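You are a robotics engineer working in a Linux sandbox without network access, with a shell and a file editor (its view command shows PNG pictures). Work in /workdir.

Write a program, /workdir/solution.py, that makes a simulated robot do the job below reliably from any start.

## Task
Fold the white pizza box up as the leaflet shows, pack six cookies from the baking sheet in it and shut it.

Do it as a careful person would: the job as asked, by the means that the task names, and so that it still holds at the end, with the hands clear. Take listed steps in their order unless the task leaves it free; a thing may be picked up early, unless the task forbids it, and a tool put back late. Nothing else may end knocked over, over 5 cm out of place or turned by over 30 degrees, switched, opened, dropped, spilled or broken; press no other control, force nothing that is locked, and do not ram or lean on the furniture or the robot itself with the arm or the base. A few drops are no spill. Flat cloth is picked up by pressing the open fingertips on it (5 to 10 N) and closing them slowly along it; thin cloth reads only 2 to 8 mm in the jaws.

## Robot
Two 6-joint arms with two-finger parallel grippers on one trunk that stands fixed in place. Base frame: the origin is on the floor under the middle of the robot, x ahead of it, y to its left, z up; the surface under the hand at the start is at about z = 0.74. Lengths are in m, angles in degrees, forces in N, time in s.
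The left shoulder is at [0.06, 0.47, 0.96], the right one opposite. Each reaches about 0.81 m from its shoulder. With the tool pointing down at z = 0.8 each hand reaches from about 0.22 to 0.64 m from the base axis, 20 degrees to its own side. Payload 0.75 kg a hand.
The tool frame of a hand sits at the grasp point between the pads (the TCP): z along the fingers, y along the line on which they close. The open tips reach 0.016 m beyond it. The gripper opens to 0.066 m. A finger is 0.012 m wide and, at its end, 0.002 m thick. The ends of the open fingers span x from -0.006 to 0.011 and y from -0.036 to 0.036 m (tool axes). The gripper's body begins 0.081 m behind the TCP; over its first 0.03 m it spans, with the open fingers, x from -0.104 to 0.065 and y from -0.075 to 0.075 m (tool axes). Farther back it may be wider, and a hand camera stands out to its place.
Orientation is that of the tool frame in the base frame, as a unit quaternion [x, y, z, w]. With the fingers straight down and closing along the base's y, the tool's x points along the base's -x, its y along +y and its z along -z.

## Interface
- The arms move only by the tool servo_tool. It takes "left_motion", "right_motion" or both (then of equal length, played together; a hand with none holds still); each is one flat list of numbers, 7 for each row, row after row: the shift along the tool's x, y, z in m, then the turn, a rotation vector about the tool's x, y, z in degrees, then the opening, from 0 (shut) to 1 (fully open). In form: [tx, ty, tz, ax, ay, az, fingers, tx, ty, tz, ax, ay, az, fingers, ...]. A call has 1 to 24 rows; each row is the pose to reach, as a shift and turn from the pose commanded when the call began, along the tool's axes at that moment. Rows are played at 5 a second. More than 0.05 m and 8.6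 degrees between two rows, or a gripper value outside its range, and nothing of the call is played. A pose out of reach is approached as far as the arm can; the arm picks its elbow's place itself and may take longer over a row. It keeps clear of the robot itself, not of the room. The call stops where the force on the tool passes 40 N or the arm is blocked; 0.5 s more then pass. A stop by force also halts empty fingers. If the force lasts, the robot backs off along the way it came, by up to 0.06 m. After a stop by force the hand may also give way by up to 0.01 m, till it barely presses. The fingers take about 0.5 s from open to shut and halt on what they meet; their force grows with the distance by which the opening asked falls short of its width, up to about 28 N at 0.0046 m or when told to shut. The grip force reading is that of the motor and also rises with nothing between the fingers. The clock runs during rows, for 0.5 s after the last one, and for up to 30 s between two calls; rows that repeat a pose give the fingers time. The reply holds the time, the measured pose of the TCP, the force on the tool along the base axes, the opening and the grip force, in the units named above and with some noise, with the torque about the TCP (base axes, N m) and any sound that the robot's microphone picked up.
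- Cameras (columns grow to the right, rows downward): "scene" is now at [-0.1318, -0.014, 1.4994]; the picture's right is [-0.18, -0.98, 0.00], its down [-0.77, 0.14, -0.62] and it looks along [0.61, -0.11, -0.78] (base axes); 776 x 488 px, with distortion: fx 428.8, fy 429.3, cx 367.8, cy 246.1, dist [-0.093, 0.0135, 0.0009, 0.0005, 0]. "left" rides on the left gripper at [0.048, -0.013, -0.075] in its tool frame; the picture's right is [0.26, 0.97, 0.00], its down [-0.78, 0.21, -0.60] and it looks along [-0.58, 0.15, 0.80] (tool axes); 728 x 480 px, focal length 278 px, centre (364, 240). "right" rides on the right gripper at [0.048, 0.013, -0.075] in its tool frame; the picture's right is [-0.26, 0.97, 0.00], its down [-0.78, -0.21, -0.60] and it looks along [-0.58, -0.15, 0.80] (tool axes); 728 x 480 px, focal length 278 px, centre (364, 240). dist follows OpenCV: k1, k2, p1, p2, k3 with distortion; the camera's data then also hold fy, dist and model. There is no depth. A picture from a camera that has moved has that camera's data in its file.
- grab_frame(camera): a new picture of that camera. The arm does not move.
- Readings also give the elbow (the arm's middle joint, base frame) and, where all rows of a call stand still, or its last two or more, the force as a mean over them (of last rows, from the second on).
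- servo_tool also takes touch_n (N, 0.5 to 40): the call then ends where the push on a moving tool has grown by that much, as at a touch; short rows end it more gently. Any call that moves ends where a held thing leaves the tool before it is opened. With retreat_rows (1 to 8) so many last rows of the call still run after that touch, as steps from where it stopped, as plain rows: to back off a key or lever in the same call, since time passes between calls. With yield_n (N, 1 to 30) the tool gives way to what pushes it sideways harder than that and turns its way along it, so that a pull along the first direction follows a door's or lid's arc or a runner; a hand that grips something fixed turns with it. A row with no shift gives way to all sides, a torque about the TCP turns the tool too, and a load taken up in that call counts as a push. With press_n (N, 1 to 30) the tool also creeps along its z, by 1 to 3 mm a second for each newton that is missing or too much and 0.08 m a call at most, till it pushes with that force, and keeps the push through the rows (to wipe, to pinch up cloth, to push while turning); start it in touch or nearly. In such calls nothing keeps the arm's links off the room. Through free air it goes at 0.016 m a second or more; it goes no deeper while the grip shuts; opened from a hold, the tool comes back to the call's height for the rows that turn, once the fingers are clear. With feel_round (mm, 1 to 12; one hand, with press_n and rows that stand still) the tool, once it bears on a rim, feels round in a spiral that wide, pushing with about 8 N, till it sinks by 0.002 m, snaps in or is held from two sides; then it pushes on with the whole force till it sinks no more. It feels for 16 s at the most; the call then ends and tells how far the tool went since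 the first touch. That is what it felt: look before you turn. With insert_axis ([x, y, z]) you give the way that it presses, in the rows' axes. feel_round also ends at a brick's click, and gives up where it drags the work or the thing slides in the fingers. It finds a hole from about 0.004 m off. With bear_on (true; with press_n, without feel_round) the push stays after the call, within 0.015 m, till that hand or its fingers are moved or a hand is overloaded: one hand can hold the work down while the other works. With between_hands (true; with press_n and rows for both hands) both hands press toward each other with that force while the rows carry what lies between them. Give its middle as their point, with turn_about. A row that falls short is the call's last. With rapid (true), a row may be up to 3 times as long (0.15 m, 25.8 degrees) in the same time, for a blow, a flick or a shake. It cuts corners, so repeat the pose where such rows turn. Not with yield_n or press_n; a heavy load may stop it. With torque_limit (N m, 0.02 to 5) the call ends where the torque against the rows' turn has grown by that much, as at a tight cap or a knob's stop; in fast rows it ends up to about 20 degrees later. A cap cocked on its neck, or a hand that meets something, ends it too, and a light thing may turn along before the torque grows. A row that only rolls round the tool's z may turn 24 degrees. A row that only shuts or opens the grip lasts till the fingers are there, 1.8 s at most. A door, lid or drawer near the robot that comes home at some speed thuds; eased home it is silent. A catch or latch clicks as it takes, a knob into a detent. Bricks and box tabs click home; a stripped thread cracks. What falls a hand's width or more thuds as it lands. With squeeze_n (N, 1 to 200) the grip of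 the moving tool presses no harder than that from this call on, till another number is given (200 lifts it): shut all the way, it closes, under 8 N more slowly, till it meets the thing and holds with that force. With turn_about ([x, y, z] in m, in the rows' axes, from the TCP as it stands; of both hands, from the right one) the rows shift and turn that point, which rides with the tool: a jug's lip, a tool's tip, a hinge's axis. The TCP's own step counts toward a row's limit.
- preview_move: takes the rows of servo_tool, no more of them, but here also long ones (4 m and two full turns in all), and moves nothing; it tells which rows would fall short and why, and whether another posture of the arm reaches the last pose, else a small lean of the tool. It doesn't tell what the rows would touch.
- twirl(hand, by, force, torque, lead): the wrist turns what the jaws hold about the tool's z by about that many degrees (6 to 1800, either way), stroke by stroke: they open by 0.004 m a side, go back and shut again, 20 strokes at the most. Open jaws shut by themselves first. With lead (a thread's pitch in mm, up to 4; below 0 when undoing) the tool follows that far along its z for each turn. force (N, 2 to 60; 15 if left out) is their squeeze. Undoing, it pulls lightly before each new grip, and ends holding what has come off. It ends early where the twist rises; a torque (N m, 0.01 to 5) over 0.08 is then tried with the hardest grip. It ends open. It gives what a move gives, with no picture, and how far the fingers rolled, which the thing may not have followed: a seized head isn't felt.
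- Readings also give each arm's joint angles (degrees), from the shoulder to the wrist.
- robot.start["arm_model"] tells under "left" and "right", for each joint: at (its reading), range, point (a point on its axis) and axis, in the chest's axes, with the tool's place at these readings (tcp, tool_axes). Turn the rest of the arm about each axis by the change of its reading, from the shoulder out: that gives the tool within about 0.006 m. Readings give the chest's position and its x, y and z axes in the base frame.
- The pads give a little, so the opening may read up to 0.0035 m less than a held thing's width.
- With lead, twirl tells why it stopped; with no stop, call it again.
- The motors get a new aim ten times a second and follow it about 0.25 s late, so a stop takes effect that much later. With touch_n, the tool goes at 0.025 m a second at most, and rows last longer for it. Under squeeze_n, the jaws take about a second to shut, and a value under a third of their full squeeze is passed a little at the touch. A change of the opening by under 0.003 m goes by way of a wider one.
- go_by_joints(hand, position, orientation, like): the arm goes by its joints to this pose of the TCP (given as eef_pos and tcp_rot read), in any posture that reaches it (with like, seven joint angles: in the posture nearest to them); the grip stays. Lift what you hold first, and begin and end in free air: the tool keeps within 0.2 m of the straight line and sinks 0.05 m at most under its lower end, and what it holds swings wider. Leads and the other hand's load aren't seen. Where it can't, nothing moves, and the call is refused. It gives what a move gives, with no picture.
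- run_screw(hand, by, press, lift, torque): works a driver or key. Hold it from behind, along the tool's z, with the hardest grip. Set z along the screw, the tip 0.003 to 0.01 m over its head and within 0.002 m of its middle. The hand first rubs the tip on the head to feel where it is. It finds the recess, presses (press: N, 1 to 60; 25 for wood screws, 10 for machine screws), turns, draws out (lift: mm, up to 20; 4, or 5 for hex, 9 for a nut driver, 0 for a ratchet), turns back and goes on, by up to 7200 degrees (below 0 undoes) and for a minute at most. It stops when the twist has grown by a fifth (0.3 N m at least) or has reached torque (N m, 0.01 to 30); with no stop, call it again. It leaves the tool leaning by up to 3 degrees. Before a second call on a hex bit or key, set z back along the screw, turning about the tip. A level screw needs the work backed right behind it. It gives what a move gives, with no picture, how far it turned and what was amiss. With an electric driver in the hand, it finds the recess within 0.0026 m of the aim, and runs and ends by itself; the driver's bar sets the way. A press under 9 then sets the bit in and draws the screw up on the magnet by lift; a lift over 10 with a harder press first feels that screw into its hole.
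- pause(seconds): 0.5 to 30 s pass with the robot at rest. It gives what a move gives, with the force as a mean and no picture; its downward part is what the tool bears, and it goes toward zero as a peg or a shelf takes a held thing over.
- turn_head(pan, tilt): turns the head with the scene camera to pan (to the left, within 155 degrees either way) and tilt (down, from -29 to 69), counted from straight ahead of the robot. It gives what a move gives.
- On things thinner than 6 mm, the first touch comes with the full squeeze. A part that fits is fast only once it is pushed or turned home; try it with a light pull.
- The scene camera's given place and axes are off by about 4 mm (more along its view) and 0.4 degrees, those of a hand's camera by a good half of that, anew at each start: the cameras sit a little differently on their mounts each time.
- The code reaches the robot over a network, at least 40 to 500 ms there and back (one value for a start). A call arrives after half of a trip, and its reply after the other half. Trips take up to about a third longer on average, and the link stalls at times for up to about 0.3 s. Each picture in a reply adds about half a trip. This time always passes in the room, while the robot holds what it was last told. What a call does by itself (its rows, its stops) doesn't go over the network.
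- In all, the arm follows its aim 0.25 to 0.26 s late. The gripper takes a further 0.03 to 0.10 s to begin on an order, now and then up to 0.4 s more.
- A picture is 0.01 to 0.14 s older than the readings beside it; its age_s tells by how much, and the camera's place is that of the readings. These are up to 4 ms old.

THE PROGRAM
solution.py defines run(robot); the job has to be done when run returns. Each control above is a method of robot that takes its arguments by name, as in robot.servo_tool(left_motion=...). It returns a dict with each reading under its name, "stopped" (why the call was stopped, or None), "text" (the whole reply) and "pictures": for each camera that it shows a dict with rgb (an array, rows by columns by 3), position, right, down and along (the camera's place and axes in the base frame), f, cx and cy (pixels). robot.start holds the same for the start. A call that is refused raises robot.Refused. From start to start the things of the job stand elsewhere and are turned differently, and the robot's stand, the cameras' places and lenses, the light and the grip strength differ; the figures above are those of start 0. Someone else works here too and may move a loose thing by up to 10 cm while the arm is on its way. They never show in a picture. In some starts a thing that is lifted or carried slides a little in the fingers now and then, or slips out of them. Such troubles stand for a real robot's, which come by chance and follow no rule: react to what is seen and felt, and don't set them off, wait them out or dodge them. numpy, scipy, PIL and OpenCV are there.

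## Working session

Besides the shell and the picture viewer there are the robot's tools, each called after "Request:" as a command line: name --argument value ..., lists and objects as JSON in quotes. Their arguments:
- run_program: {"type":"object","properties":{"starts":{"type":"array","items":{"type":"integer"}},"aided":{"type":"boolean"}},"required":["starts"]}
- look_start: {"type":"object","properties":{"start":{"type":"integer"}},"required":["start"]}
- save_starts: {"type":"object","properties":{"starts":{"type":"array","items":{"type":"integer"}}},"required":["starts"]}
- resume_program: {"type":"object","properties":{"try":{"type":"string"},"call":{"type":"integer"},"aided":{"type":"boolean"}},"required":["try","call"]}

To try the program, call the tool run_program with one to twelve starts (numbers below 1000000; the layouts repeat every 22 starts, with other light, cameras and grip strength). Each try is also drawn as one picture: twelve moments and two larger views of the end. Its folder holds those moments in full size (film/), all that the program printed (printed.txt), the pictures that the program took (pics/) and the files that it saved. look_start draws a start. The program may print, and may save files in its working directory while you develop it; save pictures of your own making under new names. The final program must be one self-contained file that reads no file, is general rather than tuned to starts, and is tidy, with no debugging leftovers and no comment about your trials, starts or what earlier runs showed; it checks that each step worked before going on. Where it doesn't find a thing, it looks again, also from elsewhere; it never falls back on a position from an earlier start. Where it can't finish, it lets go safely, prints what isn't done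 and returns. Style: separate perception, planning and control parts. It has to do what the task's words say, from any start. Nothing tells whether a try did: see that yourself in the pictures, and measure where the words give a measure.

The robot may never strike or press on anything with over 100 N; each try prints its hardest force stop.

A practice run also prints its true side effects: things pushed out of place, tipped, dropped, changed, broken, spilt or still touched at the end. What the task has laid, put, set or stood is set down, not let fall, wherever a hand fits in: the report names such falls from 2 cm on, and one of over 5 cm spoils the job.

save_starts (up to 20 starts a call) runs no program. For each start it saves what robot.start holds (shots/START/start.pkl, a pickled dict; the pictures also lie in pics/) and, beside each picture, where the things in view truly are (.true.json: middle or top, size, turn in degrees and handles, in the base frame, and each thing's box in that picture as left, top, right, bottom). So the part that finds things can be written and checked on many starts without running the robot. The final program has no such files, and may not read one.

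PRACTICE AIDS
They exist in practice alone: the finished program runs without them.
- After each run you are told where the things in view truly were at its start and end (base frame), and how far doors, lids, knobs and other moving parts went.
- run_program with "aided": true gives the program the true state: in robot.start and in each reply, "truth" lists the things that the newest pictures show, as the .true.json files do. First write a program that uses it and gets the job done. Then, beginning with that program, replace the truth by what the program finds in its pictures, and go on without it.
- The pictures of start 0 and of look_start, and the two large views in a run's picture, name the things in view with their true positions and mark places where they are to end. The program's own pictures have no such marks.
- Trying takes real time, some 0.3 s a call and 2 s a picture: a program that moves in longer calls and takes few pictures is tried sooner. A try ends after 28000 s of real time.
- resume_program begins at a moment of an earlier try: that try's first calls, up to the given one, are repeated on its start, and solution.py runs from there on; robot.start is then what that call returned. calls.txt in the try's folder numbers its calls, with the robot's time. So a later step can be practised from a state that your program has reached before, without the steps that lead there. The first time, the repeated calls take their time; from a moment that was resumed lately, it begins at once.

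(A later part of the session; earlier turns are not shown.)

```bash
        grip = max(widths[-1] - (0.021 if flat else 0.014), 0.012)

        def pose(angle, shift, force):
            return lever.pose(angle, np.interp(angle, rolls, widths), 0, shift)._replace(opening=grip, press=force)

        def load(angle):
            return press + max(0, angle) * (0.45 if flat else 0.17)

        if flat:
            arm.move([pose(roll, 0, press)], hold=3, squeeze_n=8)
        arm.move([pose(roll, inward, press)], hold=2 if flat else 3, squeeze_n=14 if flat else 9 if low else 7)
        widths = widths + np.clip(arm.width() - widths[0], -4 * MM, 4 * MM)
        end = rolls[-1]
        up = (np.r_[roll + 0.4 * np.arange(1, 7), np.arange(roll + 3.4, end - 0.5, 1.2), end] if flat
              else np.r_[roll + 1, roll + 2.5, np.arange(roll + 4.5, end - 1, 3), end])
        arm.move([pose(angle, inward, load(angle)) for angle in up], hold=1 if flat else 4)
        down = np.linspace(end, roll + 3, int(end / 6) + 2)[1:]
        arm.move([pose(angle, 0, load(angle) * min(1, 0.2 + angle / 20)) for angle in down]
                 + [lever.pose(roll + 3, widths[0], MM)._replace(opening=grip), lever.pose(roll + 3, OPEN, MM)])

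    def seat(self, arm, lever, roll, press):
        """Set the open fingers down astride the flap, and find the height at which they press as wanted."""
        arm.reach(lever.pose(roll, OPEN, 5 * MM))
        arm.move([lever.pose(roll, OPEN)._replace(press=0.77 * press)])
        true = arm.true_pose()
        pin = true.tip - true.axes[:, 1] * lever.sense * (arm.width() / 2 + MM)
        lever.rise = np.clip(pin[2] - lever.origin[2] - HALF_CARD, -3 * MM, 3 * MM)
        for wanted in (0.8 * press, press):
            force = arm.reading("force")[2]
            if wanted == press and press - 1 < force < 30:
                break
            lever.rise += MM * (np.clip((force - 28) / 4, 0, 2) - np.clip((wanted + 1 - force) / 3, 0, 2))
            arm.move([lever.pose(roll, OPEN)._replace(press=press)])

    def overbend(self, plan, name):
        arm, poses = plan.arm, self.approach(plan)
        start, peak = plan.option[1:3]
        self.pinch(arm, poses[1])
        arm.move(poses[2:], step=0.012, swing=6, hold=2)
        self.link.wait(20 if name in SIDES else 12)
        arm.move([pose for pose, angle in zip(poses[:1:-1], np.linspace(peak, start, 9)) if angle > 0.6 * peak], hold=0)
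        arm.let_go(0.04, 0.03)
        self.eyes.look(arm, [angles_between(name, 50, 100)])

    def flatten(self, name):
        plan = self.planner.flatten(self.box, name)
        arm, poses = plan.arm, self.approach(plan, lambda poses: shifted(poses[0], UP * 0.012))
        arm.reach(shifted(poses[0], UP * 4 * MM, press=0))
        arm.move(poses[:1])
        arm.move(poses[1:], hold=2)
        self.link.wait(3)
        arm.move([shifted(pose, UP * 4 * MM, press=0) for pose in poses[-2:2:-1]]
                 + [shifted(poses[3], UP * 0.035, press=0)], hold=0)
        self.eyes.look(arm, [angles_between(name, 65, 112)])

    # --- ears and front ---

    def fold_ear(self, name):
        pinned = "back" in name

        def cost_at(box):
            return self.planner.ear(box, name).cost + (self.planner.pin(self.left, box, -150).cost if pinned else 0)

        def act():
            if not (pinned and self.left.press):
                self.unpin()
                self.arrange(cost_at)
            if pinned and not self.left.press:
                down = self.approach(self.planner.pin(self.left, self.box, -150))[1]
                self.left.move([shifted(down, UP * 8 * MM, press=0)])
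                self.left.move([shifted(down, UP * MM, lever=0)])
            plan = self.planner.ear(self.box, name)
            if pinned and plan.cost > 15 and not self.misses[name]:
                self.misses[name] += 1
                return self.unpin()
            arm, poses = plan.arm, self.approach(plan, alone=not pinned)
            self.pinch(arm, poses[1], 12)
            arm.move(poses[2:], step=0.012, swing=8, hold=2)
            self.link.wait(6)
            swung = np.linspace(self.angle(name), 165, 9)[1:]
            arm.move([pose for pose, angle in zip(poses[2:], swung) if angle > 80][::-1], hold=0)
            arm.let_go(0.025, 0.035)
            self.eyes.look(arm, [angles_between(name, 50, 115)], 5)

        self.persist(f"folding the {name} in", lambda: self.angle(name) >= 76, act, 6,
                     lambda: [angles_between(name, 0, 130)])

    def unpin(self):
        if self.left.press:
            here = self.left.aim()
            self.left.move([shifted(here, UP * rise, press=0) for rise in (0.003, 0.07)], hold=0)

    def fold_front(self):
        def act():
            if self.angle("front") < 28:
                self.arrange(lambda box: sum(plan.cost for plan in self.planner.scoop(box)))
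                self.scoop_front()
            else:
                self.arrange(lambda box: sum(plan.cost for plan in self.planner.roll(box, quick=True)))
                self.roll_front()

        self.persist("folding the front wall and locking it",
                     lambda: self.angle("front") > 83 and self.angle("rim", "inner") > 160, act, 9,
                     lambda: [front_guesses()])

    def scoop_front(self):
        lift, scoop = self.planner.scoop(self.box)
        grip = self.approach(lift)[1]
        poses = scoop.poses(self.box)
        self.pinch(self.right, grip)
        grip = grip._replace(opening=0)
        self.right.move([shifted(grip, UP * 0.036)], step=0.012)
        self.travel(self.left, poses[0])
        self.left.move(poses[1:3], step=0.012)
        self.right.move([shifted(grip, UP * MM)], step=0.012)
        self.left.move(poses[3:7], step=0.02)
        self.left.move(poses[7:], step=0.02, hold=3)
        self.left.move([poses[-2], poses[-3], backed(poses[-3], 0.05)], hold=0)
        self.right.let_go(0.055, 0.04)
        self.eyes.look(self.left, [angles_between("front", 0, 70)], 5)

    def roll_front(self):
        hold, roll, lock = self.planner.roll(self.box)
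        left, right = self.left, self.right
        grip = self.approach(hold)[1]
        self.pinch(right, grip)
        right.move([shifted(grip, -UP * MM, opening=0, lever=0)], hold=2)
        self.eyes.look(give=6)
        poses = self.approach(roll, alone=False)
        left.move(poses[1:5], step=0.008, swing=4, squeeze_n=200)
        for first in range(5, len(poses), 2):
            left.move(poses[first:first + 2], step=0.008, swing=4)
        left.move([shifted(poses[-1], -UP * 2 * MM, opening=0)], hold=5)
        for _ in range(2):
            if left.width() > 0.0105:
                left.move([poses[-4]._replace(opening=0.036)], hold=3)
                left.reach(shifted(poses[-4], -UP * 7 * MM, opening=0.036))
                left.move([shifted(pose, -UP * 4 * MM) for pose in poses[-2:]], step=0.005)
                left.shut()
        right.move([grip._replace(opening=0, press=0)])
        right.let_go(0.055, 0.04)
        self.eyes.box = self.box.bent({"front": 90, "rim": 90, "inner": 88, "left side": 89, "right side": 89})
        with contextlib.suppress(Setback):
            self.eyes.look(right)
        above, down = self.approach(self.planner.lock(self.box, left.body()), alone=False)
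        right.reach(shifted(down, UP * 5 * MM, press=0))
        for press in (10, 18, 25):
            right.move([down._replace(press=press)], hold=2)
        for opening in (0.02, 0.035):
            left.move([left.aim()._replace(opening=opening)], hold=3)
        right.move([down._replace(press=0), shifted(above, UP * 0.01 + self.box.axes[:, 1] * 0.06)])
        left.let_go(0.04, 0.06)
        self.eyes.look(left, [front_guesses()])

    # --- cookies ---

    def packed(self):
        return [top for top in self.eyes.cookies if self.box.holds(top)]

    def pack(self):
        self.persist("placing the tray for packing", lambda: self.misses["placed"], self.place_tray, 3)
        self.persist("packing six cookies", lambda: len(self.packed()) >= 6, self.pack_one, 20)

    def place_tray(self):
        self.arrange(lambda box: self.planner.packing_cost(box) + self.planner.closing_cost(box))
        self.misses["placed"] += 1

    def take_stock(self):
        for arm in self.arms:
            self.park(arm)
        self.eyes.count_cookies(self.eyes.look().views[0])

    def pack_one(self):
        """Bring one cookie to the next free place; if neither hand can do so alone, hand it on by way of the tray."""
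        self.take_stock()
        inside, slots = self.packed(), slot_tops(self.box)
        free = [slot for slot in slots if all(math.dist(slot, top) > 0.032 for top in inside)]
        loose = sorted((top for top in self.eyes.cookies if not self.box.holds(top)), key=lambda top: top[1])
        if len(inside) >= 6:
            return
        if not free or not loose:
            raise Setback("no cookie or no room for one can be seen")
        relayed = [top for top in inside if math.dist(top, slots[-1]) < 0.032]
        walls = tray_balls(self.box, [top for top in inside if math.dist(top, slots[-1]) >= 0.032])
        ways = [(self.left, loose[0], free[0], 0), (self.right, loose[0], free[0], 2)]
        ways += [(self.right, top, free[0], -20) for top in relayed] or [(self.left, loose[0], free[-1], 12)]
        best = None
        for arm, top, slot, extra in ways:
            if best is None or best[0] > extra + 5:
                put = self.planner.cookie(arm, slot, walls, range(0, 36, 5))
                lean, _, flip = put.option
                take = self.planner.cookie(arm, top, walls, range(max(0, lean - 15), lean + 16, 5))
                if lean and take.option[0]:
                    take = take._replace(option=(*take.option[:2], flip))
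                if best is None or extra + put.cost + take.cost < best[0]:
                    best = extra + put.cost + take.cost, take, top, put, self.box.local(slot)
        self.move_cookie(*best[1:])

    def move_cookie(self, take, top, put, slot):
        arm = take.arm
        self.travel(arm, take.poses(top)[0]._replace(opening=OPEN))
        seen = self.eyes.cookies_near(self.eyes.hand_view(arm), top, 0.07)
        if not seen or math.dist(seen[0], top) > 0.025:
            raise Setback("the cookie is not where it was")
        above, grip = take.poses(seen[0])
        opening = 0.06 if self.box.holds(top) else OPEN
        arm.reach(shifted(grip, UP * 0.025, opening=opening))
        arm.reach(grip._replace(opening=opening))
        if not 0.045 < arm.shut(9, 0.04) < 0.053:
            raise Setback("the cookie is not between the fingers")
        rise = UP * COOKIE_RADIUS * abs(sin(put.option[0] - take.option[0]))
        self.travel(arm, put.poses(self.box.at(*slot) + rise)[0]._replace(opening=None))
        self.set_cookie_down(put, slot, rise)

    def set_cookie_down(self, put, slot, rise):
        arm, before = put.arm, self.box
        view = None
        with contextlib.suppress(Setback):
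            view = self.eyes.look(arm).views[1]
        if arm.width() < 0.044:
            raise Setback("the cookie has slipped out of the fingers")
        top = self.box.at(*slot) + rise
        if math.dist(before.middle, self.box.middle) > 0.012:
            self.travel(arm, put.poses(top)[0]._replace(opening=None))
        elif view:
            held = top + arm.true_pose().tip - put.poses(top)[1].tip
            for seen in self.eyes.cookies_near(view, held, 0.045)[:1]:
                top = top - np.clip(seen - held, -6 * MM, 6 * MM)
        above, down = (pose._replace(opening=None) for pose in put.poses(top))
        arm.move([above], hold=0)
        arm.reach(shifted(down, UP * 7 * MM), step=0.015)
        with contextlib.suppress(Stopped):
            arm.move([down], step=1.5 * MM, touch_n=6)
        here = arm.aim()
        arm.move([here._replace(opening=0.056)], hold=2)
        arm.move([shifted(here, UP * 0.065)], hold=0)

    # --- lid ---

    def close_lid(self):
        def act():
            if self.angle("back", "lid") < 20:
                self.arrange(self.planner.closing_cost)
            self.anchor()
            if self.angle("back", "lid") < 20:
                self.raise_lid()
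            self.sweep_lid()
            self.tuck_lid()

        self.persist("shutting the lid", lambda: self.angle("back", "lid") > 174 and self.angle("back") > 78, act, 4,
                     lambda: [lid_guesses(), angles_between("flap", 30, 110, 4)])

    def anchor(self):
        down = self.approach(self.planner.anchor(self.box))[1]
        self.left.reach(shifted(down, UP * 5 * MM, press=0))
        self.left.move([down])

    def raise_lid(self):
        poses = self.approach(self.planner.raise_lid(self.box, self.left.body()), alone=False)
        self.pinch(self.right, poses[1], 8)
        self.right.move(poses[2:], step=0.015, swing=5, hold=5)
        self.link.wait(5)
        self.right.move(poses[-2:4:-1], step=0.02, hold=0)
        self.right.let_go(0.03, 0.05)
        self.eyes.box = self.box.bent({"back": 30})
        self.park(self.right)
        self.eyes.look(None, [[guess for guess in lid_guesses() if guess["lid"] < 40]])

    def sweep_lid(self):
        poses = self.planner.sweep(self.box, self.left.body()).poses(self.box)
        self.travel(self.right, poses[0])
        for part in (poses[1:5], poses[5:8], poses[8:]):
            self.right.move(part, step=0.015, hold=2)

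    def tuck_lid(self):
        left, right, box = self.left, self.right, self.box
        toward_lid, here = box.axes[:, 1], left.aim()
        left.move([shifted(here, UP * 3 * MM, press=0), shifted(here, UP * 0.08 - toward_lid * 0.07, press=0)], hold=0)
        poses = self.planner.tuck(box, right.body()).poses(box)
        left.travel(shifted(poses[0], UP * 0.02 - toward_lid * 0.04), 0.93)
        left.move(poses[:3], step=0.012)
        above, behind = self.planner.backstop(box).poses(box)
        right.move([shifted(backed(right.aim(), 0.03), toward_lid * 0.04)], hold=0)
        right.travel(above, 0.87)
        right.reach(behind)
        for first, last in ((3, 4), (4, 6), (6, 7), (7, 8), (8, 9), (9, 11), (11, 12)):
            left.move(poses[first:last], step=0.006, hold=2)
        self.link.wait(20)
        left.move([shifted(left.aim(), UP * rise) for rise in (0.003, 0.08)], hold=0)
        right.move([shifted(right.aim(), toward_lid * 0.01), shifted(right.aim(), toward_lid * 0.03 + UP * 0.08)], hold=0)
        self.eyes.box = box.bent({"back": 90, "lid": 90, "flap": 90})
        for arm in self.arms:
            self.park(arm)
        self.eyes.look(None, [lid_guesses()])


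WING_ANGLE = 88


def run(robot):
    job = Job(robot)
    try:
        job.run()
        print("Done: the box is folded, packed with six cookies and shut.")
    except (Unfinished, Setback) as reason:
        print(f"Not done: {reason}.")
    job.stand_clear()
E
sed -i 's/^import copy$/import contextlib\nimport copy/; s/from collections import namedtuple/from collections import Counter, namedtuple/' src/a_geometry.py
cat > dry2.py <<'E'
import sys,inspect;sys.path.insert(0,'/workdir')
from pt import *
import job
SN={v:k for k,v in SH.items()};OUT=[]
def move(a,poses,step=.03,swing=7,hold=1,**k):
    r=a.rows_for(poses,step,swing);x=r[-1];a.parked=False;a.commanded=x[:2];a.opening,a.aimed,a.drift,a.press,a.lever=x[2:];T[0]+=.2*(len(r)+hold)+.9
T=[0];rd=Arm.angles
Arm.move=move;Arm.angles=lambda a:a.aimed if hasattr(a,'aimed') else rd(a);Arm.width=lambda a:.049 if a.opening>.03 else .002
def shut(a,s=200,o=0.): a.move([a.aim()._replace(opening=o)]);return a.width()
Arm.shut=shut;Link.call=lambda *a,**k:0;Eyes.hand_view=lambda *a:None;Eyes.cookies_near=lambda e,v,top,s:[top];Eyes.count_cookies=lambda *a:0
Eyes.look=lambda e,*a,**k:Sighting(e.box,[None,None],{},1);Eyes.sight=lambda e,arm:e.sights.append(Sight(arm,0,0,0));Eyes.calibrate=lambda e:0
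def after(name,fx):
    f=getattr(Job,name)
    def g(j,*a): r=f(j,*a);fx(j,*a);return r
    setattr(Job,name,g)
def bend(j,**k): j.eyes.box=j.box.bent({SH.get(n,n):v for n,v in k.items()})
after('stroke',lambda j,arm,l,n:bend(j,**{n:6 if l.angle<3 else 26 if l.angle<12 else .6*(l.stroke(-1.7,125,l.most_roll(arm))[2][-1]-14)}))
after('overbend',lambda j,p,n:bend(j,**{n:.6*p.option[2]}));after('flatten',lambda j,n:bend(j,**{n:95}));after('scoop_front',lambda j:bend(j,fw=43))
lg=Arm.let_go
def let_go(a,*x):
    lg(a,*x);f=inspect.currentframe().f_back
    if 'swung' in f.f_locals: bend(f.f_locals['self'],**{f.f_locals['name']:87})
Arm.let_go=let_go
def mc(j,take,top,put,slot): j.eyes.cookies=[c for c in j.eyes.cookies if c is not top]+[j.box.at(*slot)];OUT.append(f'c{take.arm.hand[0]}{take.option[0]}/{put.option[0]}'+(f'!{take.cost:.0f}/{put.cost:.0f}' if max(take.cost,put.cost)>10 else ''))
after('move_cookie',mc)
ap=Job.approach
def approach(j,plan,*a,**k):
    n=getattr(plan.build,'__name__','pin').replace('_poses','')
    if n!='both_ends' and(plan.cost>10 or plan.arm is j.left and n in('lever','overbend','ear','flatten')): OUT.append(f'{n}{plan.arm.hand[0].upper()}'+(f'!{plan.cost:.0f}' if plan.cost>10 else ''))
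    return ap(j,plan,*a,**k)
Job.approach=approach
ar=Job.arrange
def arrange(j,c):
    b=j.box;ar(j,c)
    if j.box is not b:
        OUT.append(f'({j.box.x*1e3:.0f},{j.box.y*1e3:.0f},{j.box.yaw:.0f})')
    if j.planner.crowding(j.box)>8: OUT.append(f'crowd!{j.planner.crowding(j.box):.0f}')
Job.arrange=arrange
pe=Job.persist
def persist(j,what,done,act,tries,*a):
    w=what.replace('folding the ','').rsplit(' ',1)[0]
    if w in SN or what[:4] in('shut','pack') or 'front wall' in what: OUT.append(SN.get(w,what[:4] if what[0]!='f' else 'fw'))
    if what[:4]=='shut': OUT.append(f'{j.planner.closing_cost(j.box):.0f}')
    pe(j,what,done,act,min(tries,10),*a)
Job.persist=persist
job.print=lambda s:OUT.append('['+s[-32:]+']') if s[:4]!='Done' and '['+s[-32:]+']' not in OUT[-3:] else 0
def go(n):
    st=pickle.load(open(f'/workdir/shots/{n}/start.pkl','rb'));TT=[t for cam in('scene','left','right') for t in json.load(open(f'/workdir/shots/{n}/pics/000_{cam}.true.json'))['things']];B=[t for t in TT if t['name']=='white pizza box'][0]
    st['left_force']=st['right_force']=[0,0,20]
    def find(e):
        c=st['pictures']['scene'];v=View(c,*nominal(c),(.004,.4));e.box=Box(*B['centre'][:2],B['yaw']%360);fit_box([v],e.box,{},vec(12,8,5,3,2,1,1)*MM,play=(1e-4,1e-4,.1));e.white=card_colour(v,e.box)
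        e.cookies=[d.top for d in e.discs_on_table(v) if d.on_white>.12];e.table.update(v,e.box,e.white,np.zeros((0,4)),e.cookies);OUT.append(f'({e.box.x*1e3:.0f},{e.box.y*1e3:.0f},{e.box.yaw:.0f})');return True
    Eyes.find_blank=find
    class Rb: start=st
    OUT.clear();T[0]=0;t0=time.time();job.run(Rb);print(n,f'{time.time()-t0:.0f}s/{T[0]:.0f}s',' '.join(OUT),flush=True)
if __name__=='__main__':
    for n in sys.argv[1:]: go(n)
E
python3 build.py; timeout 500 python3 dry2.py 10 0
```

```text
Traceback (most recent call last):
  File "/workdir/dry2.py", line 57, in <module>
    for n in sys.argv[1:]: go(n)
                           ~~^^^
  File "/workdir/dry2.py", line 55, in go
    OUT.clear();T[0]=0;t0=time.time();job.run(Rb);print(n,f'{time.time()-t0:.0f}s/{T[0]:.0f}s',' '.join(OUT),flush=True)
                                      ~~~~~~~^^^^
  File "/workdir/job.py", line 2082, in run
    job = Job(robot)
  File "/workdir/job.py", line 1570, in __init__
    self.arms = self.left, self.right = Arm(self.link, "left"), Arm(self.link, "right")
                                        ~~~^^^^^^^^^^^^^^^^^^^
  File "/workdir/job.py", line 861, in __init__
    self.opening, self.press, self.lever = min(OPEN, self.width()), 0.0, 0.0
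                                                     ~~~~~~~~~~^^
  File "/workdir/dry2.py", line 8, in <lambda>
    Arm.move=move;Arm.angles=lambda a:a.aimed if hasattr(a,'aimed') else rd(a);Arm.width=lambda a:.049 if a.opening>.03 else .002
                                                                                                          ^^^^^^^^^
AttributeError: 'Arm' object has no attribute 'opening'
```

```bash
cd /workdir && wc -l job.py src/* && cat build.py && cat dry2.py && ls
```

```text
  2088 job.py
   188 src/a_geometry.py
   560 src/b_perception.py
   289 src/c_control.py
   510 src/d_planning.py
   541 src/e_job.py
  4176 total
import glob
open('job.py','w').write(''.join(open(f).read() for f in sorted(glob.glob('/workdir/src/*.py'))).rstrip()+'\n')
import sys,inspect;sys.path.insert(0,'/workdir')
from pt import *
import job
SN={v:k for k,v in SH.items()};OUT=[]
def move(a,poses,step=.03,swing=7,hold=1,**k):
    r=a.rows_for(poses,step,swing);x=r[-1];a.parked=False;a.commanded=x[:2];a.opening,a.aimed,a.drift,a.press,a.lever=x[2:];T[0]+=.2*(len(r)+hold)+.9
T=[0];rd=Arm.angles
Arm.move=move;Arm.angles=lambda a:a.aimed if hasattr(a,'aimed') else rd(a);Arm.width=lambda a:.049 if a.opening>.03 else .002
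def shut(a,s=200,o=0.): a.move([a.aim()._replace(opening=o)]);return a.width()
Arm.shut=shut;Link.call=lambda *a,**k:0;Eyes.hand_view=lambda *a:None;Eyes.cookies_near=lambda e,v,top,s:[top];Eyes.count_cookies=lambda *a:0
Eyes.look=lambda e,*a,**k:Sighting(e.box,[None,None],{},1);Eyes.sight=lambda e,arm:e.sights.append(Sight(arm,0,0,0));Eyes.calibrate=lambda e:0
def after(name,fx):
    f=getattr(Job,name)
    def g(j,*a): r=f(j,*a);fx(j,*a);return r
    setattr(Job,name,g)
def bend(j,**k): j.eyes.box=j.box.bent({SH.get(n,n):v for n,v in k.items()})
after('stroke',lambda j,arm,l,n:bend(j,**{n:6 if l.angle<3 else 26 if l.angle<12 else .6*(l.stroke(-1.7,125,l.most_roll(arm))[2][-1]-14)}))
after('overbend',lambda j,p,n:bend(j,**{n:.6*p.option[2]}));after('flatten',lambda j,n:bend(j,**{n:95}));after('scoop_front',lambda j:bend(j,fw=43))
lg=Arm.let_go
def let_go(a,*x):
    lg(a,*x);f=inspect.currentframe().f_back
    if 'swung' in f.f_locals: bend(f.f_locals['self'],**{f.f_locals['name']:87})
Arm.let_go=let_go
def mc(j,take,top,put,slot): j.eyes.cookies=[c for c in j.eyes.cookies if c is not top]+[j.box.at(*slot)];OUT.append(f'c{take.arm.hand[0]}{take.option[0]}/{put.option[0]}'+(f'!{take.cost:.0f}/{put.cost:.0f}' if max(take.cost,put.cost)>10 else ''))
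after('move_cookie',mc)
ap=Job.approach
def approach(j,plan,*a,**k):
    n=getattr(plan.build,'__name__','pin').replace('_poses','')
    if n!='both_ends' and(plan.cost>10 or plan.arm is j.left and n in('lever','overbend','ear','flatten')): OUT.append(f'{n}{plan.arm.hand[0].upper()}'+(f'!{plan.cost:.0f}' if plan.cost>10 else ''))
    return ap(j,plan,*a,**k)
Job.approach=approach
ar=Job.arrange
def arrange(j,c):
    b=j.box;ar(j,c)
    if j.box is not b:
        OUT.append(f'({j.box.x*1e3:.0f},{j.box.y*1e3:.0f},{j.box.yaw:.0f})')
    if j.planner.crowding(j.box)>8: OUT.append(f'crowd!{j.planner.crowding(j.box):.0f}')
Job.arrange=arrange
pe=Job.persist
def persist(j,what,done,act,tries,*a):
    w=what.replace('folding the ','').rsplit(' ',1)[0]
    if w in SN or what[:4] in('shut','pack') or 'front wall' in what: OUT.append(SN.get(w,what[:4] if what[0]!='f' else 'fw'))
    if what[:4]=='shut': OUT.append(f'{j.planner.closing_cost(j.box):.0f}')
    pe(j,what,done,act,min(tries,10),*a)
Job.persist=persist
job.print=lambda s:OUT.append('['+s[-32:]+']') if s[:4]!='Done' and '['+s[-32:]+']' not in OUT[-3:] else 0
def go(n):
    st=pickle.load(open(f'/workdir/shots/{n}/start.pkl','rb'));TT=[t for cam in('scene','left','right') for t in json.load(open(f'/workdir/shots/{n}/pics/000_{cam}.true.json'))['things']];B=[t for t in TT if t['name']=='white pizza box'][0]
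    st['left_force']=st['right_force']=[0,0,20]
    def find(e):
        c=st['pictures']['scene'];v=View(c,*nominal(c),(.004,.4));e.box=Box(*B['centre'][:2],B['yaw']%360);fit_box([v],e.box,{},vec(12,8,5,3,2,1,1)*MM,play=(1e-4,1e-4,.1));e.white=card_colour(v,e.box)
        e.cookies=[d.top for d in e.discs_on_table(v) if d.on_white>.12];e.table.update(v,e.box,e.white,np.zeros((0,4)),e.cookies);OUT.append(f'({e.box.x*1e3:.0f},{e.box.y*1e3:.0f},{e.box.yaw:.0f})');return True
    Eyes.find_blank=find
    class Rb: start=st
    OUT.clear();T[0]=0;t0=time.time();job.run(Rb);print(n,f'{time.time()-t0:.0f}s/{T[0]:.0f}s',' '.join(OUT),flush=True)
if __name__=='__main__':
    for n in sys.argv[1:]: go(n)
__pycache__
build.py
dev.py
dev2.py
dev3.py
dry.py
dry2.py
exp1.py
job.py
lay.py
lg
lib.py
log.txt
main_dev.py
mon.py
pics
pt.py
rect.py
runs
shots
skills.py
solution.py
src
start0
t1.py
t10.py
t11.py
t12.py
t13.py
t2.py
t20.py
t21.py
t22.py
t23.py
t3.py
t4.py
t5.py
t6.py
t7.py
t8.py
t9.py
v
vis.py
```

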